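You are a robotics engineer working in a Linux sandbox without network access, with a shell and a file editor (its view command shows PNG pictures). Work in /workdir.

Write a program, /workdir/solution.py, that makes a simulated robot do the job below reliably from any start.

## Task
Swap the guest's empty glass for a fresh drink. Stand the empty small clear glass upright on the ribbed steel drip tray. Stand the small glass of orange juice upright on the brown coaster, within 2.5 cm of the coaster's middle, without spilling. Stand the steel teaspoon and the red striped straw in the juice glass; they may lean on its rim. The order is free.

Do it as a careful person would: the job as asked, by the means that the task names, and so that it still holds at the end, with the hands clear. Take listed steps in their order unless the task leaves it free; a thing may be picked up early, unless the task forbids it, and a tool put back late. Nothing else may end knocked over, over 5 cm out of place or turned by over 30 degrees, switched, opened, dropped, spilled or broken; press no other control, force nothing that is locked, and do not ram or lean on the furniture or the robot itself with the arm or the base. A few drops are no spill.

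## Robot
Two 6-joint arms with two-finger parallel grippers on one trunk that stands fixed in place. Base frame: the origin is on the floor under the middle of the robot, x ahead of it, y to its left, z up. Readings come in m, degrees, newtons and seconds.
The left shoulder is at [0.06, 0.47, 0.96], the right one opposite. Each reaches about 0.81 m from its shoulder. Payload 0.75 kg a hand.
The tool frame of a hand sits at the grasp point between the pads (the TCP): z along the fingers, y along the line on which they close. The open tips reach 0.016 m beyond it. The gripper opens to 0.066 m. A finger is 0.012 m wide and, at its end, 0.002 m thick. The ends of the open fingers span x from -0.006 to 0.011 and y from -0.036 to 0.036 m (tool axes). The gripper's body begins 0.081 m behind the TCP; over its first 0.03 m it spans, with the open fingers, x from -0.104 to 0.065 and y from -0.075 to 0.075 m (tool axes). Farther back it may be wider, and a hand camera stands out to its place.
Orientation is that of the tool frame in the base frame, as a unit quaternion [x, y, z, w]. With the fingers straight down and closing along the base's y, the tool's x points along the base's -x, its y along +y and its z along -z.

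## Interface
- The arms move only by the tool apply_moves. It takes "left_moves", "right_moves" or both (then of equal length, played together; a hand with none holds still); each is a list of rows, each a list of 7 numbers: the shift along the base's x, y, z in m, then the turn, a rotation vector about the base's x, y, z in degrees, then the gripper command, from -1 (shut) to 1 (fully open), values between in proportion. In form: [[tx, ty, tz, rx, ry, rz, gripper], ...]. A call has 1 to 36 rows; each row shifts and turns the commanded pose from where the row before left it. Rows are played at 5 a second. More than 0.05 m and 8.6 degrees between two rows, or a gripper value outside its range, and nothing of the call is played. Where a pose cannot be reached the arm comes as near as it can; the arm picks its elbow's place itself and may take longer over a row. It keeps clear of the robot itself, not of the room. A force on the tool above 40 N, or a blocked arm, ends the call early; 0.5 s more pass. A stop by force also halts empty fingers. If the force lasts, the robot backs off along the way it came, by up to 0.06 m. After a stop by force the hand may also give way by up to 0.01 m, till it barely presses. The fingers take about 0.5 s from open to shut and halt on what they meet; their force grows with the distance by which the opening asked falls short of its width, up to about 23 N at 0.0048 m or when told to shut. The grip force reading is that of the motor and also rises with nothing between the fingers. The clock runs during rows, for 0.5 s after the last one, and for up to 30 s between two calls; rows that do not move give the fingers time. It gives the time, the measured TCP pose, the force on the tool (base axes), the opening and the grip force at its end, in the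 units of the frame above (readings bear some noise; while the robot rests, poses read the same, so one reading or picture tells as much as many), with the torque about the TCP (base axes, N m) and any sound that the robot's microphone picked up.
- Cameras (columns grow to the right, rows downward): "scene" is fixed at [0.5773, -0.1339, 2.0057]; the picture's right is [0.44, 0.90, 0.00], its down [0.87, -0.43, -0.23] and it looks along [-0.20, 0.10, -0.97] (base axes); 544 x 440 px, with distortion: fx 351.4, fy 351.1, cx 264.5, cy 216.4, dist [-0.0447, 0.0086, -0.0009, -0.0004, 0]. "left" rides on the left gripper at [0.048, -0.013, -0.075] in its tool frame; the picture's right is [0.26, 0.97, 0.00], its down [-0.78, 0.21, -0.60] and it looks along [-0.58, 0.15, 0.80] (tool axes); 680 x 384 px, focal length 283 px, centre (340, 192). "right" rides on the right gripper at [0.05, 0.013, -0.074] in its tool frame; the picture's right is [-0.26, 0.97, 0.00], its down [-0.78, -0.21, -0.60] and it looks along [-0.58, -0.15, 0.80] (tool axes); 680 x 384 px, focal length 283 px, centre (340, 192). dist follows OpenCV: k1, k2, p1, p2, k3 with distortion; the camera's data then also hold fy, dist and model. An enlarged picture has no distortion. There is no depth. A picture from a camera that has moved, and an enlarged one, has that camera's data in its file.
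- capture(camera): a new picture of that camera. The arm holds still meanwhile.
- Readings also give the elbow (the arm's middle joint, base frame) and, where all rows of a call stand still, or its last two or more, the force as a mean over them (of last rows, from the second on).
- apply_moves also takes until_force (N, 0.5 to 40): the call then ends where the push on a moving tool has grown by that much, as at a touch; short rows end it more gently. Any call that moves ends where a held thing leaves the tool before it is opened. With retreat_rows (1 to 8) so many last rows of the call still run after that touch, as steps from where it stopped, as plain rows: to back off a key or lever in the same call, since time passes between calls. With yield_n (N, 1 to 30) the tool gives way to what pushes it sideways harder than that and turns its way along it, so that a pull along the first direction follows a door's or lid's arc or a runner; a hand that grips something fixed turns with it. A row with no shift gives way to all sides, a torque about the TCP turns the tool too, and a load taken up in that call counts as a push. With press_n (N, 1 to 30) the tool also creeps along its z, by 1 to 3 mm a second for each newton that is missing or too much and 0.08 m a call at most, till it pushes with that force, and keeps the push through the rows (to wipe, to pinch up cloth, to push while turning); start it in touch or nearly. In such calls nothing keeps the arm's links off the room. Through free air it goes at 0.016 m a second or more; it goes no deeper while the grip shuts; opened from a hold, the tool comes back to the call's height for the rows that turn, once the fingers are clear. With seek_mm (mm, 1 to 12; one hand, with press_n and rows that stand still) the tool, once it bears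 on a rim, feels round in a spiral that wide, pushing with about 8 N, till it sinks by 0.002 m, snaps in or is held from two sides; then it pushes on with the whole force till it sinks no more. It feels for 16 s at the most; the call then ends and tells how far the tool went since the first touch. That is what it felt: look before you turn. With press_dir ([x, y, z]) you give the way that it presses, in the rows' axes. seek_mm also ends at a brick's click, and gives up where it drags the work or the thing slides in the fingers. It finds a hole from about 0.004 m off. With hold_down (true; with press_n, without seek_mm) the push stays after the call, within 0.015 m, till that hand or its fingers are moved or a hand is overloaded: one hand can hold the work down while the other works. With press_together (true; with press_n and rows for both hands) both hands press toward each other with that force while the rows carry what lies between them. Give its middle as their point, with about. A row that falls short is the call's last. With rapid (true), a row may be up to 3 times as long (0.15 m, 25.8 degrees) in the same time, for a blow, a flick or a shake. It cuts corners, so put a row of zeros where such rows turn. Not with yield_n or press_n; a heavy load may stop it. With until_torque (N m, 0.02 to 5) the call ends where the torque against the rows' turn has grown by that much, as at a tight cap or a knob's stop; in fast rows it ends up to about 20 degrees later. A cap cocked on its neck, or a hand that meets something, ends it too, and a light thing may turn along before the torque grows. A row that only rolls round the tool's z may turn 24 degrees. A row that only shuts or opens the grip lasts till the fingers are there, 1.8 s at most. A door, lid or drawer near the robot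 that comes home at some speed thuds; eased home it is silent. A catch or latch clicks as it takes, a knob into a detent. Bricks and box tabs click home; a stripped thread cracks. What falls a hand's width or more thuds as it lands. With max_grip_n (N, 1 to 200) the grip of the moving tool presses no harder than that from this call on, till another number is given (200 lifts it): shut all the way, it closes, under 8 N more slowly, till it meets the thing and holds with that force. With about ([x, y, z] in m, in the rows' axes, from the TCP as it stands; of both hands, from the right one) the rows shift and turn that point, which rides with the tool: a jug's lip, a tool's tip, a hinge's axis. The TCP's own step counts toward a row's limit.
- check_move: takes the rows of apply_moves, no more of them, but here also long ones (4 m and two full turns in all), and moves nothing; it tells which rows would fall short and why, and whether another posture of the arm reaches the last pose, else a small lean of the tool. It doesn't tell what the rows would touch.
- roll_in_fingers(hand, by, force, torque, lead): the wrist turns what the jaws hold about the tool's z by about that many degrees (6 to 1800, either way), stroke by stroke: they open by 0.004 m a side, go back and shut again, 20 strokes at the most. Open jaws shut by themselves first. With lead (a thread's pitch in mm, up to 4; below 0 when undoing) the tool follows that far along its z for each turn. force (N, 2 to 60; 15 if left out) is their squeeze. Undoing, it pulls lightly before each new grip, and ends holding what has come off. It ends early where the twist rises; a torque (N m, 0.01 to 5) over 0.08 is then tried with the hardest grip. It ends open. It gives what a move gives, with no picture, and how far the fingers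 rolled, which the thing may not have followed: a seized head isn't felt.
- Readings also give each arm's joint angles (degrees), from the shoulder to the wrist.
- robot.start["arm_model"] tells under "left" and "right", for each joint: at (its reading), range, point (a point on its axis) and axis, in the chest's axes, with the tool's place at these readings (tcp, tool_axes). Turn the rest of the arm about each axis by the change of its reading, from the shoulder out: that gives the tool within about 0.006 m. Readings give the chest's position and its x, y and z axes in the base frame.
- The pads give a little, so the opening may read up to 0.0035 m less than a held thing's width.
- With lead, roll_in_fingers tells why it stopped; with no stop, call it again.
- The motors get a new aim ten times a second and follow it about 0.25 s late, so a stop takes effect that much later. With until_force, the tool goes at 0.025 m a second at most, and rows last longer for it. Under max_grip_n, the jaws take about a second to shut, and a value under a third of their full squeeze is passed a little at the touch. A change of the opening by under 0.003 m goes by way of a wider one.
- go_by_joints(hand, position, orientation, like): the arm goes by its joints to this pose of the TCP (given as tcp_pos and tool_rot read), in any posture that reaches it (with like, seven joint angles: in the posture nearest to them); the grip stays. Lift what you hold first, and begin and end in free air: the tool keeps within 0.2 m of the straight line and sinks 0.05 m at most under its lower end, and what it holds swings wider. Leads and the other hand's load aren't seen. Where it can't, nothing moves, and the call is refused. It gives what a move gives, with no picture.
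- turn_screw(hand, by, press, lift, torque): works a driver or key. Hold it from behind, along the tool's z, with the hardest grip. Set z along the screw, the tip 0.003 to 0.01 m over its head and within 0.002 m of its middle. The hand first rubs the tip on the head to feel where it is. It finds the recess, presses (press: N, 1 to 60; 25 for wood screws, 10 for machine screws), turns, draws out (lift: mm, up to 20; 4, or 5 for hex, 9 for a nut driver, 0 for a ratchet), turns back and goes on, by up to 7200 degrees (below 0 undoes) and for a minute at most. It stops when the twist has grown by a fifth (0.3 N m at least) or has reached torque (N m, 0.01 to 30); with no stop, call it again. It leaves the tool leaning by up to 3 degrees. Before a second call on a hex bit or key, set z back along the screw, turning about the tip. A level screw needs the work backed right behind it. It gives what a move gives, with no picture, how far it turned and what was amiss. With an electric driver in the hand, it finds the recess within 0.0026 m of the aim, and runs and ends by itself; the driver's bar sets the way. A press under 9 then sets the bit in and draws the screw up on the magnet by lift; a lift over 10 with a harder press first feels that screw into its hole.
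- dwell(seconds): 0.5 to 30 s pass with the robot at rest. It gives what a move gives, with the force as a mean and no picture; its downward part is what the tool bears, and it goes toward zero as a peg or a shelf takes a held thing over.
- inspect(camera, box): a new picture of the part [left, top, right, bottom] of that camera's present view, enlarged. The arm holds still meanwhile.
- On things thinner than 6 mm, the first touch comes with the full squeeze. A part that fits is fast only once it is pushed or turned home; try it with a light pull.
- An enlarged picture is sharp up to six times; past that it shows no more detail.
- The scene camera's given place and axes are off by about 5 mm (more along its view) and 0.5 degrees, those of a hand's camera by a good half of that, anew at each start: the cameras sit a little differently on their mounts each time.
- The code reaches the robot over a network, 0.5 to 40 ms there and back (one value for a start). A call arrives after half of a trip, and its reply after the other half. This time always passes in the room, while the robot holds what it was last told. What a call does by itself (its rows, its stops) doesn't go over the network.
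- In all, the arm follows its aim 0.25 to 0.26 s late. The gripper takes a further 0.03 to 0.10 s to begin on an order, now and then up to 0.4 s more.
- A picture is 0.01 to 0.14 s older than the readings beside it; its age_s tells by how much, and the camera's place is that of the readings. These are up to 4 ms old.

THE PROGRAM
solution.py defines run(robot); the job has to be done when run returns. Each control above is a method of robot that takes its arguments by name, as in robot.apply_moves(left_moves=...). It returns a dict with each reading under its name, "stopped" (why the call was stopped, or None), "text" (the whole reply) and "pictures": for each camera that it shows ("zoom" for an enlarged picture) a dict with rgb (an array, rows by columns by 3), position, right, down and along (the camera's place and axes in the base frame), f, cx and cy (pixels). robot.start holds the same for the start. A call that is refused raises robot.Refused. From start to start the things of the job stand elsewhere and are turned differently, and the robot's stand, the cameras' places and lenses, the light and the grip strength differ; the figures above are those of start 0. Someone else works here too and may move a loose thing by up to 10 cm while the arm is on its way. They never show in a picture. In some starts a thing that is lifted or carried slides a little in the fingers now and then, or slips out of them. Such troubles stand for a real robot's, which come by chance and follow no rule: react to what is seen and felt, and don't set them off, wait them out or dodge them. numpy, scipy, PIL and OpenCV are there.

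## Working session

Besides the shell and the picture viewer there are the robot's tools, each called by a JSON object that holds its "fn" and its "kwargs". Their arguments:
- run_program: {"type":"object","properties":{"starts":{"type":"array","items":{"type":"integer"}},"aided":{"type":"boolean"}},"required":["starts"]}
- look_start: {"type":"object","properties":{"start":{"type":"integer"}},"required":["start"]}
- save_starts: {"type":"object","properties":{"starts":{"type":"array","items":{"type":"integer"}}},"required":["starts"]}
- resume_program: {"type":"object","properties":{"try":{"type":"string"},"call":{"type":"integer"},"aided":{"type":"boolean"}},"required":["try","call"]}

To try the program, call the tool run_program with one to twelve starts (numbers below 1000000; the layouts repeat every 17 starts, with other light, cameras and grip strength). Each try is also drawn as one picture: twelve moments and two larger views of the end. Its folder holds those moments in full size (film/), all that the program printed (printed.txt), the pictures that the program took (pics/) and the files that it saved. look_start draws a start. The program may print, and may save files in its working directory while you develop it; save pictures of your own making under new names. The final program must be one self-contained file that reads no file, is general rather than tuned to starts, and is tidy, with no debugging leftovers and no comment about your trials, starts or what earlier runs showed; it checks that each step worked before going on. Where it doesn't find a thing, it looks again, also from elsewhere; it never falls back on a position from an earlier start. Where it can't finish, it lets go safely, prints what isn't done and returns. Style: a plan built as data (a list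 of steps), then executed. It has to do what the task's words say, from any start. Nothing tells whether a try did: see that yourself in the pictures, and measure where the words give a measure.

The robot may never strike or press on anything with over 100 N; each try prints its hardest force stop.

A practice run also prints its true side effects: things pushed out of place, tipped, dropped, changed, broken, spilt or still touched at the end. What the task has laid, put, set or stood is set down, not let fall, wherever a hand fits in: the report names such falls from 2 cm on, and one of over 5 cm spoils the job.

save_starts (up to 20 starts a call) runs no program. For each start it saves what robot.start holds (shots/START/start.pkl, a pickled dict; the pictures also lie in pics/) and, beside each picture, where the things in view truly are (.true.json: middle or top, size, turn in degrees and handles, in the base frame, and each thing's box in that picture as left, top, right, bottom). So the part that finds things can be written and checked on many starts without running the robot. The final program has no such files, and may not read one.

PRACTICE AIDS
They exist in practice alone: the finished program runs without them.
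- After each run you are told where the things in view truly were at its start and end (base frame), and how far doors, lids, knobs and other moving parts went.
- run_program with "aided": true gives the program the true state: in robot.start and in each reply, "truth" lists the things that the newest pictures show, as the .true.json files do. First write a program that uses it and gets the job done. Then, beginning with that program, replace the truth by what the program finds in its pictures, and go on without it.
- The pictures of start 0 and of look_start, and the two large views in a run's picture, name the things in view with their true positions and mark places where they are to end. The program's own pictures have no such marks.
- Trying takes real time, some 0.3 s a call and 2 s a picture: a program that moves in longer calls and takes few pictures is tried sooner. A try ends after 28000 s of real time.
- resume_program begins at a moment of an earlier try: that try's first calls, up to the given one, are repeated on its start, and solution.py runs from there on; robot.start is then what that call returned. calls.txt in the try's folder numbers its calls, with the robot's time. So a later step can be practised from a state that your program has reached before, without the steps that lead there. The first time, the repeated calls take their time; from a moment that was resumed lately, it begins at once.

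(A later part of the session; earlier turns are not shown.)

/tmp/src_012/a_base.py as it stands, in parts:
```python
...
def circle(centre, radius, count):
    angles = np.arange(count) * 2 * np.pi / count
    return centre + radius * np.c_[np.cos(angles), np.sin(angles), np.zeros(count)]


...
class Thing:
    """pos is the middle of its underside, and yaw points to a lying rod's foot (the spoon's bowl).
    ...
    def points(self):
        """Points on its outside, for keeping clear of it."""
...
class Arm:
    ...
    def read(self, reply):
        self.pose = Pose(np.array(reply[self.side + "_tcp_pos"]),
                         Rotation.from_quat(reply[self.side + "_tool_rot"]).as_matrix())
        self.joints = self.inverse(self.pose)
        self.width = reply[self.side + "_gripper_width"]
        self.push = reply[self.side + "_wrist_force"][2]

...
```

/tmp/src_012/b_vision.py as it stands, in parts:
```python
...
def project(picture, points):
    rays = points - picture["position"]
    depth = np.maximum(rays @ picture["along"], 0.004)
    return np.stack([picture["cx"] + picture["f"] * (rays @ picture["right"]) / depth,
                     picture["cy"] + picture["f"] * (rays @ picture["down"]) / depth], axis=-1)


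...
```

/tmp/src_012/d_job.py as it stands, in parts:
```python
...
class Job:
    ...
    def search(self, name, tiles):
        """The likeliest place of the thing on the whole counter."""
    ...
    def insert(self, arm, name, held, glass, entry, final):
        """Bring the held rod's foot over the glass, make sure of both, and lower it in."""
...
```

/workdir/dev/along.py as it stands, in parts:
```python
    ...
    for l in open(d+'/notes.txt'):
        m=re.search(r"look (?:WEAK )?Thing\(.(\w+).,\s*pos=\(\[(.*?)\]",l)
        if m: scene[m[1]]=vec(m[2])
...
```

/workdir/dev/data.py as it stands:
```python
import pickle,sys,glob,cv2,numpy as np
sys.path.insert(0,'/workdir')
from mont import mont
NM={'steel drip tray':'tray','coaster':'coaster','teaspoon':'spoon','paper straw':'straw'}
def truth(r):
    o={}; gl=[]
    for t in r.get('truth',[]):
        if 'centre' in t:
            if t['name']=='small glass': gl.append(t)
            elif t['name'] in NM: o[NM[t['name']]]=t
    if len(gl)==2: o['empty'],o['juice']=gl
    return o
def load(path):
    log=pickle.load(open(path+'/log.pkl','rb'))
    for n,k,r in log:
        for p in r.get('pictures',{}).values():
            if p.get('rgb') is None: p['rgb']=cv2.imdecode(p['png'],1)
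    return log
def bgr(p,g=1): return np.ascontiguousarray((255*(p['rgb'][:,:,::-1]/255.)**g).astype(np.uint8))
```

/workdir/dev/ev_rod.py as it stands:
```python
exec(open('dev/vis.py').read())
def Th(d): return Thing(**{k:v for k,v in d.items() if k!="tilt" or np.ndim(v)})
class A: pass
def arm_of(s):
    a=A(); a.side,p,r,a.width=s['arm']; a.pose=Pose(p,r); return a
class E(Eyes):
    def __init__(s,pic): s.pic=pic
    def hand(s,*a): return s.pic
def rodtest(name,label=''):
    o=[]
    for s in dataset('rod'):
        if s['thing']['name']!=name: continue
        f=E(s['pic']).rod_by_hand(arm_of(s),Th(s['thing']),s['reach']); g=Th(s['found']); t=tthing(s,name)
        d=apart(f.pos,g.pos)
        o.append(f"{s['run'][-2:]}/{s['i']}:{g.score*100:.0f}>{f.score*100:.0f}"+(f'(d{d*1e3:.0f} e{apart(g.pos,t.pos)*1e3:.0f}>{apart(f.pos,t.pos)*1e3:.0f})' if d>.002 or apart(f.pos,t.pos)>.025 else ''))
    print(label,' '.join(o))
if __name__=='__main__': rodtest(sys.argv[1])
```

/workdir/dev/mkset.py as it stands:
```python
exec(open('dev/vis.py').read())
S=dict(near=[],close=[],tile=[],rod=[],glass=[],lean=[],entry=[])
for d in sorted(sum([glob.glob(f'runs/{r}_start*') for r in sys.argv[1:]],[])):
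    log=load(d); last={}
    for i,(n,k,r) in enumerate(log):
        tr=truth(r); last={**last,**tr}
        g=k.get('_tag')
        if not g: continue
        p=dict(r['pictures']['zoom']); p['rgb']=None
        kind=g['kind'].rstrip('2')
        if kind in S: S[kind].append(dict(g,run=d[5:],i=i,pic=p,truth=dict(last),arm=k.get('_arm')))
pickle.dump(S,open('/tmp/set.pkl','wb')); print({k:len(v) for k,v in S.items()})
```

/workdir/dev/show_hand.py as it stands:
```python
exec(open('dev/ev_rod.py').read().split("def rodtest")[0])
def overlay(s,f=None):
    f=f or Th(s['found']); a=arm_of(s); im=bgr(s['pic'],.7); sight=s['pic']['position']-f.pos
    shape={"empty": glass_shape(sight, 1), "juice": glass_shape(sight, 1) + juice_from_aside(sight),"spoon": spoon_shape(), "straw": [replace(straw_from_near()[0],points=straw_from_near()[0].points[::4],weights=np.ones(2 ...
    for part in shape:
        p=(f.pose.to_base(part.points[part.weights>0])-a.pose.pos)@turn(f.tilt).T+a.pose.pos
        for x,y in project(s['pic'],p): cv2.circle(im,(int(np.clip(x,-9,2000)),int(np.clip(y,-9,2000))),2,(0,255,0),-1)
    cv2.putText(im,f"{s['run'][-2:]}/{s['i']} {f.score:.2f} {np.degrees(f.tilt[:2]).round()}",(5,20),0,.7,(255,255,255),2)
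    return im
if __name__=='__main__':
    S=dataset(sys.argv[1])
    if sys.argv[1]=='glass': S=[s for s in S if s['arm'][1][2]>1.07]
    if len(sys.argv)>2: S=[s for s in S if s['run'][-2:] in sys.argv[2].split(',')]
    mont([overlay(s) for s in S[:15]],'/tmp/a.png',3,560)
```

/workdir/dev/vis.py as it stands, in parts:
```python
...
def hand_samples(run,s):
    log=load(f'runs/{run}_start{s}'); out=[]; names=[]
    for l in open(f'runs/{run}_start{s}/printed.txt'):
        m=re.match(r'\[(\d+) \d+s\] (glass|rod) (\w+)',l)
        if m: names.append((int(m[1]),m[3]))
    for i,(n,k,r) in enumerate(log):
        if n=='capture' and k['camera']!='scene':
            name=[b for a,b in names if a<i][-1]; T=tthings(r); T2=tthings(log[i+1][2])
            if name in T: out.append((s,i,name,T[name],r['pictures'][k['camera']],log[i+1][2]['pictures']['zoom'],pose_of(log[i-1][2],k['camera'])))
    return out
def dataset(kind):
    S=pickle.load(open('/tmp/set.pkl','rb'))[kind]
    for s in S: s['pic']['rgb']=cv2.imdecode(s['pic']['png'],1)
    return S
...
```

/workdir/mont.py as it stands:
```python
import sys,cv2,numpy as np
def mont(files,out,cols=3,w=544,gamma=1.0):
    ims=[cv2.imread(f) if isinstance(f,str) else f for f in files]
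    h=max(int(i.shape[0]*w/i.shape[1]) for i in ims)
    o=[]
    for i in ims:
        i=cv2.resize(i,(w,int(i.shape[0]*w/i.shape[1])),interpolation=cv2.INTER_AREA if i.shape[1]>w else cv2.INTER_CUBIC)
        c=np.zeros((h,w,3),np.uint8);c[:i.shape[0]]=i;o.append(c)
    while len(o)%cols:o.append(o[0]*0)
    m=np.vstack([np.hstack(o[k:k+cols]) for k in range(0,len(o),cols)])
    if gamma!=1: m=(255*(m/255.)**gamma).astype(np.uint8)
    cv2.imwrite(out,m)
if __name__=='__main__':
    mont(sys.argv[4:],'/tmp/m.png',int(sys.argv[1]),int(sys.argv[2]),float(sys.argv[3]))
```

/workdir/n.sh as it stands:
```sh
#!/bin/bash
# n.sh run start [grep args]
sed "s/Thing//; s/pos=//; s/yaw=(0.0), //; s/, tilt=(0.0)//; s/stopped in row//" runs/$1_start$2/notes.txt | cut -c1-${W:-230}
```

```bash
cd /workdir && W=200 ./n.sh 012 78 | grep -vE "look \('(tray|empty|spoon|straw)|hand \('s|near|touched|before shut|carried" | sed 's/, tilt=([^|]*0.0))//; s/miss \[[^]]*\]//; s/z \[[^]]*\]//' | cut -c1-170 | tail -75
```

```text
[166 231s c77] glass juice left side 1 tilt 36 cost 1.6
[168 238s c79] hand ('juice', ([0.610, 0.143, 0.909]), yaw=(-0.000), score=0.438 tcp [0.566, 0.197, 1.032]  w 66.0 | true [0.608, 0.152, 0.949] yaw 90.0 t
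[170 241s c83] hand ('juice', ([0.610, 0.143, 0.908]), yaw=(-0.001), score=0.542 tcp [0.551, 0.177, 1.04]  w 66.0 | true [0.608, 0.152, 0.949] yaw 90.0 ti
[174 250s c83] shut tcp [0.622, 0.178, 0.986]  w 5.6 | true [0.62, 0.152, 0.951] yaw 106.0 tilt 5 
[175 251s c83] lifted tcp [0.619, 0.181, 0.994]  w 5.6 | true [0.615, 0.154, 0.958] yaw 105.0 tilt 5 
[184 259s c83] open tcp [0.612, 0.189, 0.986]  w 39.8 | true [0.61, 0.158, 0.949] yaw 104.0 tilt 0 
[188 265s c83] look ('coaster', ([0.603, 0.154, 0.9  ]), score=1.117 | true [0.591, 0.137, 0.903] yaw -92.0 tilt 0 
[189 265s c83] look ('juice', ([0.622, 0.175, 0.906]), score=1.577 | true [0.61, 0.158, 0.949] yaw 104.0 tilt 0 
[192 265s c84] glass juice left side 1 tilt 36 cost 1.6
[194 272s c88] hand ('juice', ([0.608 , 0.150, 0.908]), yaw=(0.000), score=0.498 tcp [0.568, 0.201, 1.033]  w 65.5 | true [0.61, 0.158, 0.949] yaw 104.0 
[196 276s c90] hand ('juice', ([0.608, 0.149, 0.908]), yaw=(0.001), score=0.578 tcp [0.554, 0.18, 1.037]  w 65.5 | true [0.61, 0.158, 0.949] yaw 104.0 ti
[200 285s c90] shut tcp [0.619, 0.184, 0.987]  w 4.9 | true [0.616, 0.158, 0.95] yaw 112.0 tilt 5 
[201 286s c91] lifted tcp [0.618, 0.186, 0.999]  w 4.8 | true [0.613, 0.158, 0.962] yaw 112.0 tilt 5 
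[210 293s c91] open tcp [0.615, 0.19, 0.987]  w 39.6 | true [0.609, 0.157, 0.949] yaw 108.0 tilt 0 
[214 299s c91] look ('coaster', ([0.604, 0.152, 0.9  ]), score=1.074 | true [0.592, 0.135, 0.903] yaw -93.0 tilt 0 
[215 299s c91] look ('juice', ([0.62 , 0.174, 0.906]), score=1.895 | true [0.609, 0.157, 0.949] yaw 108.0 tilt 0 
[218 299s c92] glass juice left side 1 tilt 36 cost 1.6
[220 306s c95] hand ('juice', ([0.608, 0.148, 0.910]), yaw=(0.000), score=0.500 tcp [0.567, 0.2, 1.032]  w 65.8 | true [0.609, 0.157, 0.949] yaw 108.0 ti
[222 310s c98] hand ('juice', ([0.606 , 0.146, 0.911]), yaw=(-0.000), score=0.620 tcp [0.552, 0.178, 1.042]  w 65.8 | true [0.609, 0.157, 0.949] yaw 108.
[225 317s c98] shut tcp [0.617, 0.181, 0.989]  w 3.6 | true [0.617, 0.152, 0.952] yaw 120.0 tilt 8 
[226 319s c98] lifted tcp [0.617, 0.185, 0.999]  w 3.6 | true [0.615, 0.155, 0.962] yaw 119.0 tilt 7 
[234 325s c98] open tcp [0.615, 0.187, 0.989]  w 39.9 | true [0.614, 0.152, 0.949] yaw 117.0 tilt 0 
[238 331s c98] look ('coaster', ([0.605, 0.152, 0.9  ]), score=1.195 | true [0.594, 0.134, 0.903] yaw -92.0 tilt 0 
[239 331s c98] look ('juice', ([0.626, 0.169, 0.906]), score=1.763 | true [0.614, 0.152, 0.949] yaw 117.0 tilt 0 
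[242 331s c99] glass juice left side -1 tilt 36 cost 1.8
[244 338s c102] hand ('juice', ([0.617, 0.145, 0.904]), yaw=(-4.397e-05), score=0.569 tcp [0.569, 0.202, 1.033]  w 65.6 | true [0.614, 0.152, 0.949] yaw 1
[246 341s c105] hand ('juice', ([0.615, 0.144, 0.904]), yaw=(1.687e-05), score=0.575 tcp [0.559, 0.181, 1.033]  w 65.6 | true [0.614, 0.152, 0.949] yaw 11
[249 349s c105] shut tcp [0.591, 0.117, 0.984]  w 5.0 | true [0.62, 0.149, 0.949] yaw 109.0 tilt 2 
[250 351s c105] lifted tcp [0.589, 0.119, 0.995]  w 4.8 | true [0.617, 0.15, 0.959] yaw 108.0 tilt 3 
[259 358s c105] open tcp [0.58, 0.125, 0.985]  w 40.0 | true [0.61, 0.155, 0.949] yaw 105.0 tilt 0 
[263 364s c106] look ('coaster', ([0.606, 0.15 , 0.9  ]), score=1.059 | true [0.595, 0.134, 0.903] yaw -93.0 tilt 0 
[264 364s c106] look ('juice', ([0.622, 0.173, 0.906]), score=2.027 | true [0.61, 0.155, 0.949] yaw 105.0 tilt 0 
[267 364s c111] direct inf relayed 7.6 ('spoon', ([4.800e-01, 3.330e-16, 9.000e-01]), yaw=(-1.570), score=0.0
[267 364s c111] rod spoon right flip True pitch -35 roll 0 from 0.077
[279 392s c120] shut tcp [0.638, -0.15, 0.918]  w 4.5 | true [0.642, -0.148, 0.907] yaw -159.0 tilt 12 
[280 393s c120] lifted tcp [0.639, -0.149, 0.938]  w 4.5 | true [0.642, -0.148, 0.927] yaw -159.0 tilt 12  | mine [0.642, -0.148, 0.926] yaw -154 el -5 footz 0.932
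[291 406s c120] laid tcp [0.48, -0.002, 0.916]  w 30.7 | true [0.474, 0.004, 0.907] yaw -96.0 tilt 18 
[295 413s c120] look ('coaster', ([0.606, 0.151, 0.9  ]), score=1.099 | true [0.595, 0.134, 0.903] yaw -93.0 tilt 0 
[296 413s c120] look ('juice', ([0.622, 0.173, 0.906]), score=2.404 | true [0.61, 0.155, 0.949] yaw 105.0 tilt 0 
[302 422s c124] hand ('juice', ([0.598, 0.143, 0.917]), yaw=(-0.000), score=0.933 tcp [0.637, 0.196, 1.104]  w 65.8 | true [0.61, 0.155, 0.949] yaw 105.0
[304 426s c127] hand ('juice', ([0.598, 0.144, 0.916]), yaw=(-0.000), score=0.871 tcp [0.622, 0.172, 1.118]  w 65.8 | true [0.61, 0.155, 0.949] yaw 105.
[304 426s c127] rod spoon left flip False pitch 20 roll 7 from 0.096
[320 454s c138] shut tcp [0.468, 0.034, 0.914]  w 7.1 | true [0.468, 0.004, 0.907] yaw -96.0 tilt 8 
[321 455s c138] lifted tcp [0.47, 0.033, 0.946]  w 7.1 | true [0.47, 0.004, 0.94] yaw -97.0 tilt 8  | mine [0.467, 0.002, 0.936] yaw -99 el -2 footz 0.938
[324 462s c138] entry tcp [0.624, 0.172, 1.117]  w 6.5 | true [0.64, 0.179, 1.079] yaw -109.0 tilt 84  | mine [0.626, 0.165, 1.085] yaw -143 el 69 footz 1.020
[325 462s c138] still ('juice', ([0.615, 0.139, 0.906]), score=0.521 | true [0.61, 0.155, 0.949] yaw 105.0 tilt 0 
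[327 466s c138] final tcp [0.612, 0.166, 1.028]  w 6.5 | true [0.63, 0.178, 0.991] yaw -106.0 tilt 85  | mine [0.614, 0.159, 0.996] yaw -142 el 69 footz 0.931
[328 467s c138] released tcp [0.612, 0.166, 1.028]  w 24.4 | true [0.621, 0.168, 0.97] yaw -119.0 tilt 55 
[330 476s c138] parked tcp [0.266, 0.644, 1.137]  w 24.4 | true [0.622, 0.168, 0.97] yaw -119.0 tilt 55 
[332 476s c139] look ('coaster', ([0.607, 0.15 , 0.9  ]), score=1.082 | true [0.595, 0.134, 0.903] yaw -93.0 tilt 0 
[333 476s c139] look ('juice', ([0.623, 0.173, 0.906]), score=2.048 | true [0.61, 0.155, 0.949] yaw 105.0 tilt 0 
[336 476s c145] direct inf relayed 3.5 ('straw', ([ 0.48 , -0.035,  0.9  ]), yaw=(1.570), score=0.0
[336 476s c145] rod straw right flip True pitch -25 roll 0 from 0.108
[348 502s c152] shut tcp [0.595, -0.287, 0.918]  w 4.4 | true [0.594, -0.288, 0.904] yaw -129.0 tilt 25 
[349 504s c152] lifted tcp [0.595, -0.286, 0.941]  w 4.3 | true [0.594, -0.287, 0.928] yaw -128.0 tilt 24  | mine [0.594, -0.288, 0.926] yaw -126 el -3 footz 0.930
[357 513s c152] laid tcp [0.466, -0.05, 0.916]  w 30.3 | true [0.466, -0.051, 0.903] yaw -92.0 tilt 23 
[361 520s c153] look ('coaster', ([0.606, 0.15 , 0.9  ]), score=1.107 | true [0.595, 0.134, 0.903] yaw -93.0 tilt 0 
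[362 520s c153] look ('juice', ([0.622, 0.173, 0.906]), score=1.966 | true [0.61, 0.155, 0.949] yaw 105.0 tilt 0 
[368 528s c157] hand ('juice', ([0.592, 0.138, 0.922 ]), yaw=(-0.000), score=0.622 tcp [0.575, 0.228, 1.156]  w 65.5 | true [0.61, 0.155, 0.949] yaw 105
[368 528s c157] TROUBLE the juice has moved | true [0.466, -0.051, 0.903] yaw -92.0 tilt 23 
[371 537s c157] look ('coaster', ([0.605, 0.151, 0.9  ]), score=1.082 | true [0.595, 0.134, 0.903] yaw -93.0 tilt 0 
[372 537s c157] look ('juice', ([0.623, 0.173, 0.906]), score=2.050 | true [0.61, 0.155, 0.949] yaw 105.0 tilt 0 
[378 546s c162] hand ('juice', ([0.596, 0.141, 0.917]), yaw=(-0.000), score=0.556 tcp [0.575, 0.228, 1.154]  w 65.5 | true [0.61, 0.155, 0.949] yaw 105.
[380 550s c165] hand ('juice', ([0.592, 0.132, 0.917]), yaw=(0.000), score=0.712 tcp [0.559, 0.206, 1.17]  w 65.5 | true [0.61, 0.155, 0.949] yaw 105.0 
[382 554s c167] hand ('juice', ([0.591, 0.134, 0.917]), yaw=(3.450e-05), score=0.747 tcp [0.557, 0.2, 1.172]  w 65.5 | true [0.61, 0.155, 0.949] yaw 105.0
[382 554s c167] rod straw left flip False pitch 30 roll 0 from 0.160
[396 576s c174] shut tcp [0.46, 0.01, 0.911]  w 4.4 | true [0.464, -0.05, 0.904] yaw -92.0 tilt 22 
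[397 577s c174] lifted tcp [0.46, 0.011, 0.94]  w 4.3 | true [0.462, -0.05, 0.932] yaw -93.0 tilt 22  | mine [0.457, -0.057, 0.921] yaw -93 el 4 footz 0.914
[400 586s c174] entry tcp [0.547, 0.194, 1.174]  w 4.3 | true [0.58, 0.192, 1.1] yaw -58.0 tilt 98  | mine [0.578, 0.178, 1.114] yaw -50 el 63 footz 1.026
[401 586s c174] still ('juice', ([0.623, 0.173, 0.906]), score=1.974 | true [0.61, 0.155, 0.949] yaw 105.0 tilt 0 
[403 590s c174] final tcp [0.551, 0.183, 1.074]  w 4.4 | true [0.578, 0.182, 1.002] yaw -71.0 tilt 91  | mine [0.581, 0.167, 1.012] yaw -51 el 63 footz 0.924
[404 591s c174] released tcp [0.55, 0.182, 1.071]  w 24.4 | true [0.578, 0.201, 1.004] yaw -64.0 tilt 95 
[406 598s c174] parked tcp [0.266, 0.645, 1.131]  w 24.4 | true [0.578, 0.201, 1.004] yaw -64.0 tilt 95 
[408 598s c175] look ('coaster', ([0.606, 0.15 , 0.9  ]), score=1.014 | true [0.595, 0.134, 0.903] yaw -94.0 tilt 0 
[409 598s c175] look ('juice', ([0.611, 0.18 , 0.906]), score=1.939 | true [0.599, 0.161, 0.949] yaw 87.0 tilt 0 
```

```bash
cd /workdir && W=200 ./n.sh 012 78 | grep -vE "look \('(tray|empty|spoon|straw)|hand \('s|near|touched|before shut" | sed 's/, tilt=([^|]*0.0))//; s/miss \[[^]]*\]//; s/z \[[^]]*\]//' | cut -c1-160 | sed -n '8,36p'; python3 - <<'E'
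import sys; sys.path.insert(0,'dev')
from data import *
log=pickle.load(open('runs/012_start78/log.pkl','rb'))
for i in range(399,408):
    n,k,r=log[i]; T=truth(r)
    print(i,n,r.get('left_tcp_pos'),r.get('left_tool_rot'),r.get('left_wrist_force'),{a:(T[a]['centre'],T[a]['yaw'],T[a]['tilt']) for a in ('juice','spoon') if a in T})
E
cat > dev/lean.py <<'E'
import re,glob,sys,numpy as np
for d in sorted(sum([glob.glob(f'runs/{r}_start*') for r in sys.argv[1].split(',')],[])):
    o=[]
    for l in open(d+'/notes.txt'):
        m=re.search(r"look Thing\('juice'.*true \[(.*?),(.*?),",l)
        if m: J=np.array([float(m[1]),float(m[2])])
        m=re.search(r"look Thing\('(spoon|straw)'.*yaw=\(?([-\d.e]+)\)?, standing=True, score=([\d.]+).*true \[(.*?),(.*?),",l)
        if m:
            c=np.array([float(m[4]),float(m[5])])-J; o.append(f"{m[1][:2]} {float(m[3]):.2f} e{np.degrees((float(m[2])-np.arctan2(c[1],c[0])+np.pi)%(2*np.pi)-np.pi):.0f}")
    print(d[-2:],' | '.join(o))
E
python3 dev/lean.py 011,012
```

```text
[36 65s c40] carried tcp [0.615, 0.472, 1.014]  w 3.5 | true [0.618, 0.436, 0.981] yaw -58.0 tilt 12 
[45 72s c40] open tcp [0.617, 0.474, 0.99]  w 39.9 | true [0.622, 0.434, 0.954] yaw -57.0 tilt 0 
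[49 76s c41] look ('coaster', ([0.597, 0.157, 0.9  ]), score=1.325 | true [0.585, 0.14, 0.903] yaw -90.0 tilt 0 
[50 76s c41] look ('juice', ([ 0.482, -0.068,  0.9  ]), score=2.097 | true [0.469, -0.084, 0.943] yaw 70.0 tilt 0 
[53 76s c42] glass juice left side -1 tilt 44 cost 3.4
[55 84s c44] hand ('juice', ([ 0.459, -0.085,  0.906]), yaw=(0.000), score=0.662 tcp [0.417, 0.014, 1.022]  w 65.7 | true [0.469, -0.084, 0.943] yaw 70.
[57 87s c46] hand ('juice', ([ 0.458, -0.088,  0.908]), yaw=(0.000), score=0.544 tcp [0.397, 0.001, 1.031]  w 65.7 | true [0.469, -0.084, 0.943] yaw 70.
[61 96s c46] shut tcp [0.426, -0.106, 0.987]  w 4.4 | true [0.471, -0.087, 0.943] yaw 66.0 tilt 1 
[62 97s c46] lifted tcp [0.43, -0.102, 1.004]  w 4.4 | true [0.473, -0.082, 0.96] yaw 67.0 tilt 0 
[63 102s c46] carried tcp [0.584, 0.122, 1.005]  w 4.4 | true [0.608, 0.167, 0.955] yaw 109.0 tilt 3 
[71 109s c46] open tcp [0.584, 0.123, 0.999]  w 40.3 | true [0.609, 0.17, 0.949] yaw 108.0 tilt 0 
[75 116s c46] look ('coaster', ([0.597, 0.156, 0.9  ]), score=1.134 | true [0.586, 0.14, 0.903] yaw -90.0 tilt 0 
[76 116s c46] look ('juice', ([0.62 , 0.187, 0.906]), score=1.727 | true [0.609, 0.17, 0.949] yaw 108.0 tilt 0 
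[79 116s c48] glass juice left side -1 tilt 36 cost 1.5
[81 122s c51] hand ('juice', ([0.604 , 0.162, 0.907]), yaw=(-0.000), score=0.629 tcp [0.572, 0.214, 1.032]  w 66.0 | true [0.609, 0.17, 0.949] yaw 108.0
[83 126s c54] hand ('juice', ([0.608, 0.162, 0.904]), yaw=(-0.001), score=0.604 tcp [0.562, 0.188, 1.037]  w 66.0 | true [0.609, 0.17, 0.949] yaw 108.0 t
[87 135s c54] shut tcp [0.586, 0.133, 0.983]  w 6.4 | true [0.612, 0.168, 0.949] yaw 103.0 tilt 1 
[88 136s c54] lifted tcp [0.587, 0.132, 1.004]  w 6.3 | true [0.61, 0.168, 0.967] yaw 107.0 tilt 3 
[89 138s c54] carried tcp [0.583, 0.122, 1.006]  w 6.3 | true [0.599, 0.163, 0.967] yaw 120.0 tilt 3 
[99 147s c54] open tcp [0.582, 0.119, 0.988]  w 39.6 | true [0.607, 0.161, 0.949] yaw 116.0 tilt 0 
[103 153s c54] look ('coaster', ([0.598, 0.157, 0.9  ]), score=1.171 | true [0.587, 0.14, 0.903] yaw -91.0 tilt 0 
[104 153s c55] look ('juice', ([0.618, 0.179, 0.906]), score=1.539 | true [0.607, 0.161, 0.949] yaw 116.0 tilt 0 
[107 153s c56] glass juice left side 1 tilt 36 cost 1.5
[109 159s c59] hand ('juice', ([0.595, 0.152, 0.906]), yaw=(0.000), score=0.521 tcp [0.569, 0.202, 1.029]  w 65.8 | true [0.607, 0.161, 0.949] yaw 116.0
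[111 163s c62] hand ('juice', ([0.603, 0.151, 0.909]), yaw=(0.000), score=0.577 tcp [0.553, 0.174, 1.031]  w 65.8 | true [0.607, 0.161, 0.949] yaw 116.0
[113 167s c65] hand ('juice', ([0.603, 0.151, 0.912]), yaw=(0.000), score=0.603 tcp [0.551, 0.178, 1.036]  w 65.8 | true [0.607, 0.161, 0.949] yaw 116.
[117 176s c65] shut tcp [0.613, 0.187, 0.99]  w 4.3 | true [0.611, 0.16, 0.95] yaw 123.0 tilt 5 
[118 177s c65] lifted tcp [0.615, 0.187, 1.005]  w 4.4 | true [0.611, 0.159, 0.966] yaw 118.0 tilt 5 
[119 179s c65] carried tcp [0.62, 0.186, 1.006]  w 4.4 | true [0.606, 0.16, 0.971] yaw 99.0 tilt 6 
399 apply_moves [0.5485, 0.1925, 1.1755] [0.782, 0.355, 0.509, 0.056] [16.9, -14.7, 7.3] {'juice': ([0.61, 0.155, 0.949], 105.0, 0), 'spoon': ([0.622, 0.168, 0.97], -119.0, 55)}
400 apply_moves [0.5466, 0.1943, 1.1745] [0.778, 0.361, 0.511, 0.056] [16.5, -17.8, 9.2] {'juice': ([0.61, 0.155, 0.949], 105.0, 0), 'spoon': ([0.622, 0.168, 0.97], -119.0, 55)}
401 inspect None None None {'juice': ([0.61, 0.155, 0.949], 105.0, 0), 'spoon': ([0.622, 0.168, 0.97], -119.0, 55)}
402 apply_moves [0.5522, 0.1906, 1.1093] [0.769, 0.364, 0.522, 0.062] [4.3, -4.2, 15.8] {'juice': ([0.611, 0.154, 0.948], 106.0, 0), 'spoon': ([0.63, 0.16, 0.972], -134.0, 58)}
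403 apply_moves [0.5512, 0.1828, 1.0736] [0.782, 0.36, 0.506, 0.052] [4.3, -3.0, 8.3] {'juice': ([0.599, 0.161, 0.948], 87.0, 0), 'spoon': ([0.587, 0.185, 0.979], -75.0, 105)}
404 apply_moves [0.5503, 0.1821, 1.0709] [0.784, 0.359, 0.503, 0.051] [1.3, -1.6, 4.3] {'juice': ([0.599, 0.161, 0.949], 87.0, 0), 'spoon': ([0.601, 0.178, 0.97], -101.0, 55)}
405 apply_moves [0.5218, 0.1718, 1.0844] [0.785, 0.357, 0.504, 0.051] [11.3, -12.0, -0.2] {'juice': ([0.599, 0.161, 0.949], 87.0, 0), 'spoon': ([0.601, 0.178, 0.97], -101.0, 55)}
406 apply_moves [0.2659, 0.6446, 1.1314] [-0.346, 0.938, -0.003, 0.001] [9.3, 6.8, 7.7] {'juice': ([0.599, 0.161, 0.949], 87.0, 0), 'spoon': ([0.601, 0.178, 0.97], -101.0, 55)}
407 inspect None None None {'juice': ([0.599, 0.161, 0.949], 87.0, 0), 'spoon': ([0.601, 0.178, 0.97], -101.0, 55)}
33 sp 1.00 e71 | st 1.00 e52 | sp 1.00 e87
50 sp 1.00 e94 | st 1.00 e-11 | sp 0.97 e32
51 sp 0.97 e-1 | st 0.96 e14 | sp 0.99 e3
54 sp 1.00 e-62 | sp 1.00 e-62 | st 1.00 e-107 | sp 1.00 e-60
56 sp 0.69 e-4 | st 0.99 e7 | sp 0.89 e-80
61 sp 0.97 e19 | sp 0.97 e19 | st 1.00 e10 | sp 0.96 e21
62 sp 0.95 e-86 | sp 0.95 e-86 | st 1.00 e3 | sp 0.87 e-8
63 sp 0.99 e1 | st 1.00 e-18 | sp 0.98 e13
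64 sp 0.74 e7 | st 0.99 e-7 | sp 0.85 e-47
65 sp 0.97 e-114 | st 0.92 e1 | sp 0.95 e-112
66 sp 0.99 e3 | st 1.00 e-6 | sp 0.99 e63
67 sp 0.70 e-9 | st 1.00 e-2 | sp 0.94 e61
68 sp 0.98 e110 | sp 0.99 e-40
69 sp 0.88 e-13 | st 1.00 e-2 | sp 0.99 e-67
70 sp 1.00 e-77 | sp 1.00 e-77 | st 0.87 e-32 | sp 0.99 e-71
71 sp 0.77 e-34 | sp 0.76 e-32 | st 0.97 e0 | sp 0.99 e-71
72 sp 1.00 e176 | st 1.00 e-62 | sp 1.00 e-126
78 sp 0.97 e14 | sp 0.96 e14 | sp 0.97 e14 | st 0.85 e8 | sp 0.86 e35
```

View /workdir/runs/012_start78/film.png

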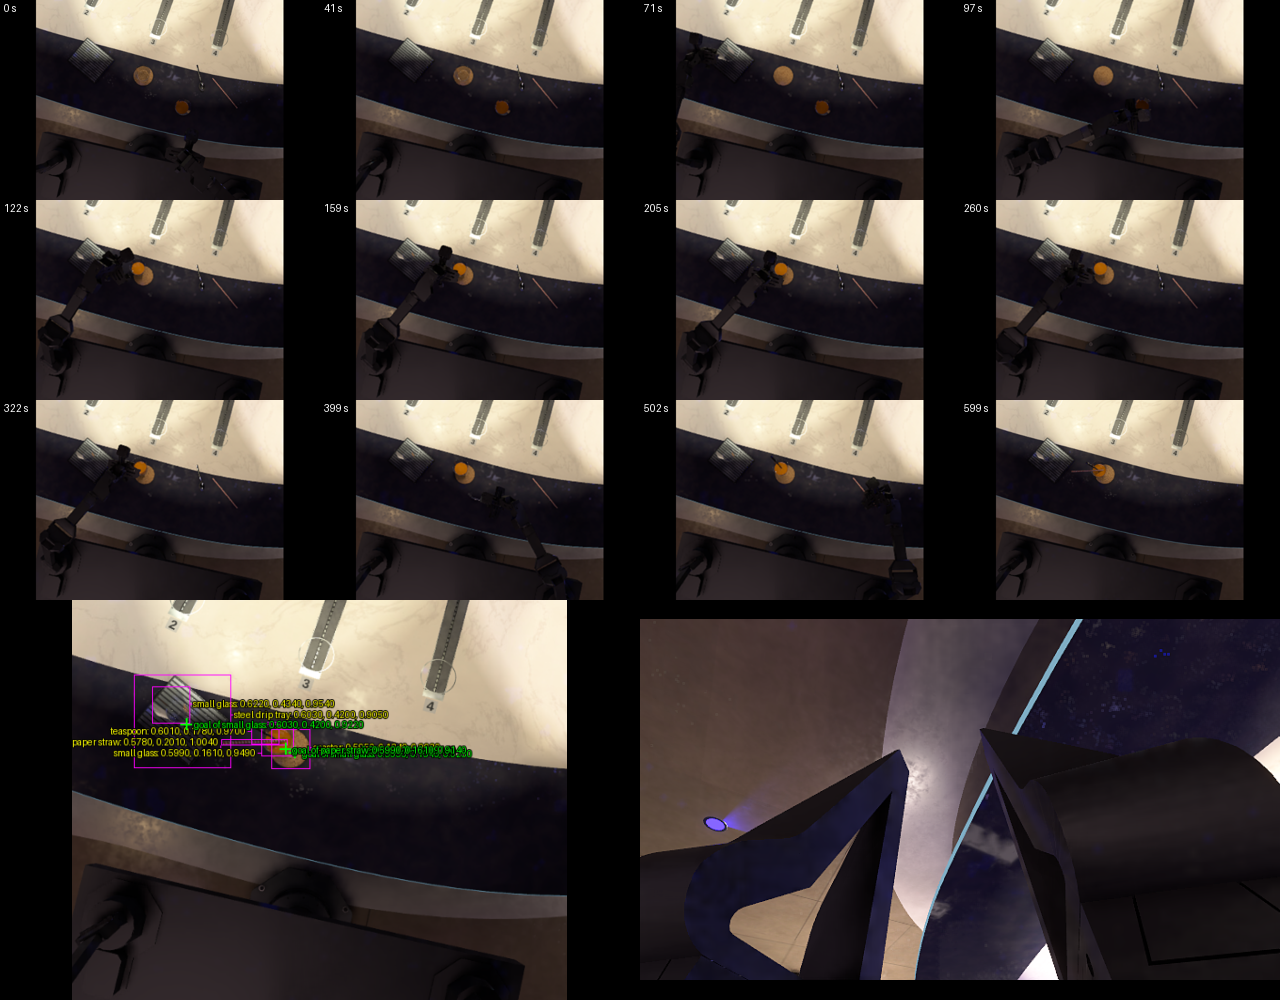

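```bash
cd /workdir && cat > dev/shift.py <<'E'
import re,glob,sys,numpy as np
def vec(s): return np.array([float(x) for x in re.findall(r'-?\d+\.?\d*(?:e-?\d+)?',s)])
for d in sorted(sum([glob.glob(f'runs/{r}_start*') for r in sys.argv[1].split(',')],[])):
    o=[]; what=None; J=C=None
    for l in open(d+'/notes.txt'):
        m=re.search(r'\] (rod|glass) (\w+)',l)
        if m: cur=m[2]
        if re.search(r'\] released',l): what=cur; 
        if re.search(r'\] open',l) and cur=='juice': what='put'
        m=re.search(r'\] final.* z \[(.*?),',l)
        if m: fz=(float(m[1])-.914)*1e3
        m=re.search(r'\] parked.* z \[(.*?),',l)
        if m: pz=(float(m[1])-.914)*1e3
        m=re.search(r"look Thing\('coaster'.*true \[(.*?)\]",l)
        if m: C=vec(m[1])
        m=re.search(r"look Thing\('juice'.*true \[(.*?)\]",l)
        if m:
            N=vec(m[1])
            if what=='put': o.append(f'put {np.hypot(*(N-C)[:2])*1e3:.0f}')
            elif what: o.append(f'{what[:2]} {np.hypot(*(N-J)[:2])*1e3:.0f}'+(f' z{fz:.0f}>{pz:.0f}' if what=='straw' else ''))
            J=N; what=None
    print(d[-2:],', '.join(o),end=' || ')
E
python3 dev/shift.py 009,010,011,012
```

```text
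32 put 6 || 33 put 6 || 34 put 7 || 35 put 5 || 36 put 14 || 37 put 1 || 38 put 6 || 39 put 10 || 41 put 4 || 42 put 7 || 44 put 0 || 45 put 14 || 46 put 18, sp 0, st 0 z17>2 || 47 put 1, sp 0, st 0 z2>2 || 48 put 2, sp 0, st 0 z1>2 || 49 put 4, sp 0, st 0 z15>12 || 50 put 4, sp 0, st 0 z12>0 || 51 put 4, sp 0 || 52 put 5, sp 0, st 0 z4>-1 || 53 put 12, sp 0, st 0 z11>4 || 54 put 4, sp 0, st 0 z2>1 || 55 put 4, sp 0, st 0 z7>-1 || 56 put 21, put 4, sp 0, st 0 z21>7 || 61 put 172, put 4, sp 38, put 15, put 30, put 14, st 10 z-2>-15, st 0 z8>-1 || 33 put 4, sp 0, st 0 z7>-1 || 50 put 8, sp 0, st 0 z8>0 || 51 put 13, sp 0, st 0 z8>-1 || 54 put 2, sp 0, st 0 z7>2 || 56 put 9, sp 0, st 1 z7>6 || 61 put 171, put 1, sp 0, st 0 z-1>-1 || 62 put 22, put 10, sp 0, st 0 z5>3 || 63 put 6, sp 0, st 0 z5>3 || 64 put 4, sp 0, st 0 z9>6 || 65 put 3, sp 0, st 0 z3>7 || 66 put 21, put 4, sp 0, st 0 z6>2 || 67 put 19, put 11, sp 0, st 1 z14>0 || 68 put 15, sp 0 || 69 put 13, sp 0, st 0 z8>-1 || 70 put 7, sp 0, st 1 z4>3 || 71 put 10, sp 0, st 0 z3>-1 || 72 put 9, sp 0, st 0 z9>-1 || 78 put 38, put 29, put 25, put 24, put 28, put 28, put 27, put 26, sp 0, st 13 z0>21 || 
```

```bash
cd /workdir && cat > /tmp/v1.py <<'E'
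exec(open('dev/vis.py').read())
import re
ims=[]
for s in (62,65,68,70,72,67,71,64):
    d=f'runs/012_start{s}'; log=load(d)
    l=[l for l in open(d+'/notes.txt') if re.search(r"look Thing\('spoon'.*standing",l)][0]; i=int(l[1:].split()[0]); p=log[i][2]['pictures']['zoom']
    pos=np.array([float(x) for x in re.search(r'pos=\(\[(.*?)\]',l)[1].split(',')]); yaw=float(re.search(r'yaw=\(?([-\d.]+)',l)[1])
    im=bgr(p,.6)
    for x,y in project(p,Thing('spoon',pos,yaw,True).points()): cv2.circle(im,(int(x),int(y)),2,(0,255,0),-1)
    cv2.putText(im,str(s),(5,25),0,.8,(255,255,0),2); ims.append(im)
mont(ims,'/tmp/a.png',4,440)
E
python3 /tmp/v1.py
```

```text
(no output)
```

View /tmp/a.png

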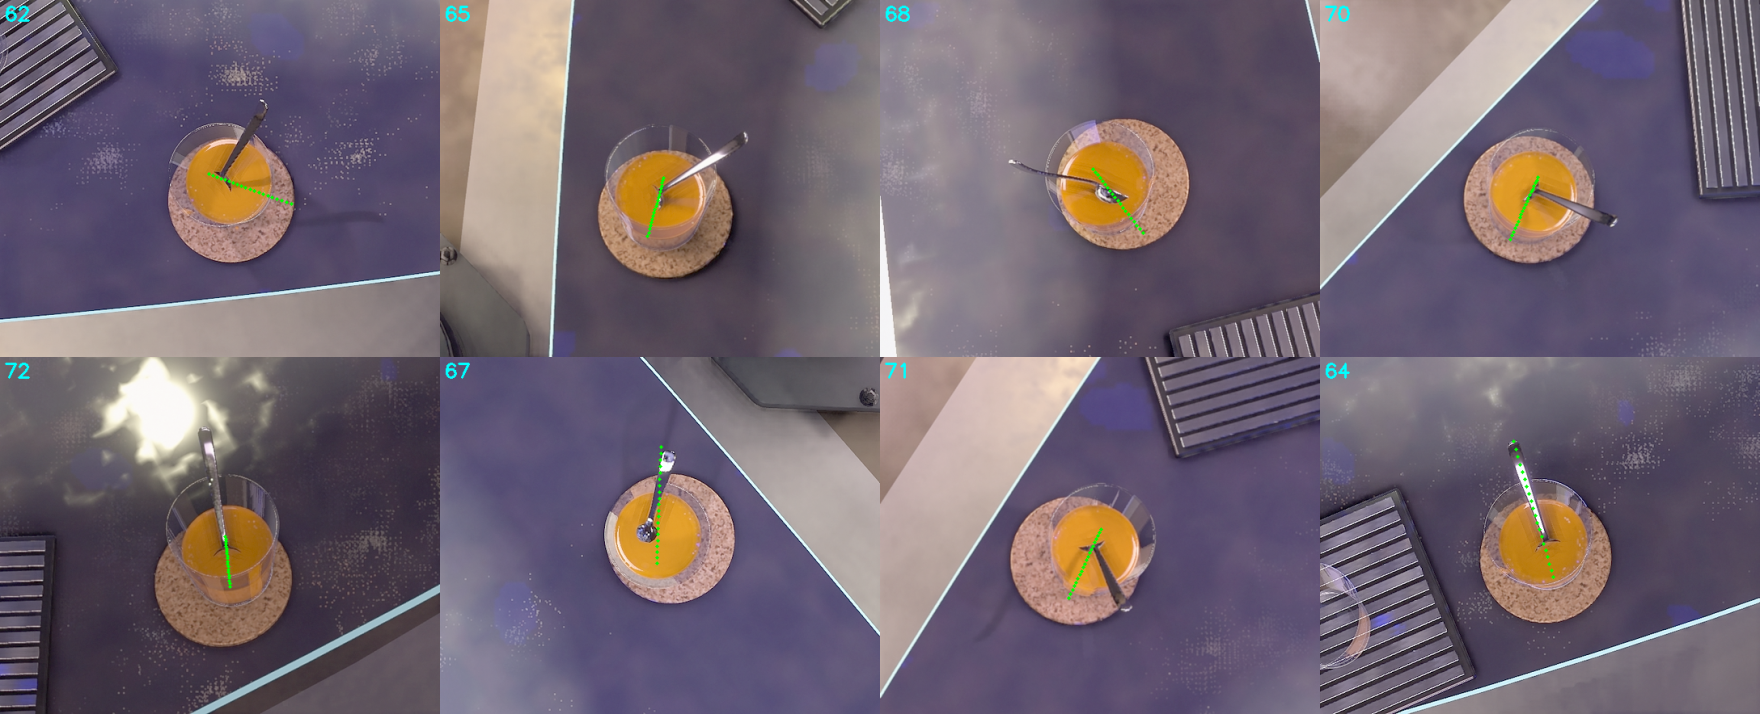

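```bash
cd /workdir && python3 dev/mkset.py 012 && cat > dev/pinch.py <<'E'
import re,glob,sys,numpy as np
def vec(s): return np.array([float(x) for x in re.findall(r'-?\d+\.?\d*(?:e-?\d+)?',s)])
R=[]
for d in sorted(sum([glob.glob(f'runs/{r}_start*') for r in sys.argv[1].split(',')],[])):
    cur=None
    for l in open(d+'/notes.txt'):
        m=re.search(r'\] glass (\w+) (\w+) side (\S+) tilt (\d+)',l)
        if m: cur=m.groups()
        if re.search(r'\] rod ',l): cur=None
        m=re.search(r"\] hand Thing.*pos=\(\[(.*?)\].*score=([\d.]+).*true \[(.*?)\]",l)
        if m: seen=vec(m[1]); sc=float(m[2]); t0=vec(m[3])
        m=re.search(r"\] lifted tcp \[(.*?)\].*true \[(.*?)\] yaw \S+ tilt (\d+)",l)
        if m and cur:
            t=vec(m[2]); tcp=vec(m[1]); n=(tcp-seen)*[1,1,0]; n/=np.linalg.norm(n); f=int(cur[2])*np.array([n[1],-n[0],0])
            R.append((int(cur[3]),round((t-t0)@f*1e3),round((t-t0)@n*1e3),int(m[3]),sc,d[-2:]+cur[0][0]+cur[1][0]))
for k in sorted({r[0] for r in R}): print(k,' '.join(f'{r[5]}:{r[1]},{r[2]}' for r in R if r[0]==k))
E
python3 dev/pinch.py 011,012; cat > /tmp/v1.py <<'E'
exec(open('dev/show_hand.py').read().split("if __name__")[0])
S=[s for s in dataset('glass') if s['run']=='012_start78' and s['i'] in (55,57,83,113,168,170)]
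mont([overlay(s) for s in S],'/tmp/a.png',3,560)
E
python3 /tmp/v1.py
```

```text
{'near': 40, 'close': 527, 'tile': 0, 'rod': 63, 'glass': 102, 'lean': 0, 'entry': 0}
10 33el:-1,3 50el:1,9 54el:0,9 54jl:-1,8 62el:5,10 62jl:3,3 63el:-5,11 67el:8,10 68el:-8,8 70el:2,6 71el:1,14 71jl:-1,12 72el:1,7
20 33jl:-1,4 51el:0,4 65jr:0,7 67jl:7,3 70jl:-2,7
28 50jl:4,4 51jl:9,10 64jr:-3,5 65el:1,8 66jr:14,4 67jl:9,8 68jl:1,-11 69el:-2,7 72jl:3,8
36 56el:5,7 56jr:6,7 61el:-4,-10 61jr:9,6 61jl:-2,11 62jl:9,12 66el:2,0 66jl:0,10 78el:0,-1 78jl:2,1 78jl:4,-1 78jl:6,0 78jl:6,4 78jl:3,1 78jl:6,0 78jl:4,-1
44 63jr:6,-4 64el:-7,2 69jl:-2,2 78jl:0,-4
```

View /tmp/a.png

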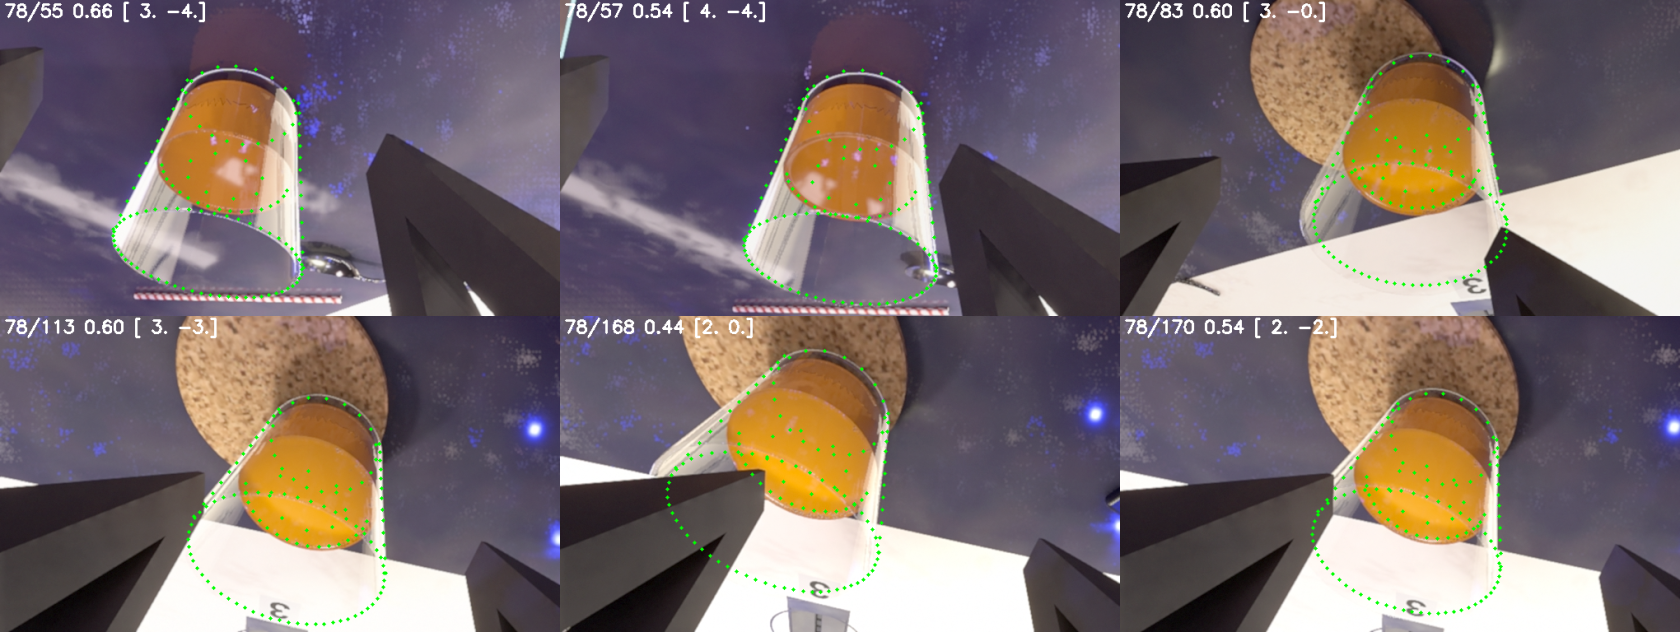

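```bash
cd /workdir && cat > dev/put.py <<'E'
import re,glob,sys,numpy as np
def vec(s): return np.array([float(x) for x in re.findall(r'-?\d+\.?\d*(?:e-?\d+)?',s)])
for d in sorted(sum([glob.glob(f'runs/{r}_start*') for r in sys.argv[1].split(',')],[])):
    cur=None; o=[]; put=False
    for l in open(d+'/notes.txt'):
        m=re.search(r'\] glass (\w+) (\w+) side (\S+) tilt (\d+)',l)
        if m: cur=m.groups()
        m=re.search(r"\] hand Thing.'juice.*pos=\(\[(.*?)\]",l)
        if m: seen=vec(m[1])
        if '] open' in l and cur[0]=='juice': put=True
        m=re.search(r"look Thing\('coaster'.*true \[(.*?)\]",l)
        if m: C=vec(m[1])
        m=re.search(r"look Thing\('juice', pos=\(\[(.*?)\].*true \[(.*?)\]",l)
        if m:
            if put: o.append(f"{cur[1][0]}{cur[2]} t{cur[3]} off {np.hypot(*(seen-J)[:2])*1e3:.0f} err {((vec(m[2])-C)[:2]*1e3).round().astype(int)}")
            J=vec(m[1]); put=False
    print(d[-2:],' ; '.join(o[:2]))
E
python3 dev/put.py 011,012
```

```text
33 l1 t20 off 9 err [-2 -3]
50 l1 t28 off 9 err [ 2 -8]
51 l1 t28 off 9 err [10 -8]
54 l1 t10 off 20 err [2 1]
56 r1 t36 off 4 err [7 6]
61 r1 t36 off 6 err [-108 -132] ; l1 t36 off 9 err [ 1 -1]
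62 l1 t36 off 22 err [21 -5] ; l1 t10 off 21 err [ 9 -5]
63 r-1 t44 off 13 err [-3  5]
64 r1 t28 off 11 err [ 3 -2]
65 r1 t20 off 10 err [-3 -1]
66 r1 t28 off 13 err [18 10] ; l-1 t36 off 8 err [ 2 -4]
67 l1 t28 off 6 err [ 10 -16] ; l1 t20 off 6 err [ 7 -9]
68 l-1 t28 off 4 err [13  8]
69 l-1 t44 off 18 err [12 -6]
70 l1 t20 off 18 err [ 2 -7]
71 l1 t10 off 19 err [8 6]
72 l1 t28 off 24 err [ 3 -9]
78 l-1 t44 off 31 err [23 30] ; l-1 t36 off 28 err [20 21]
```

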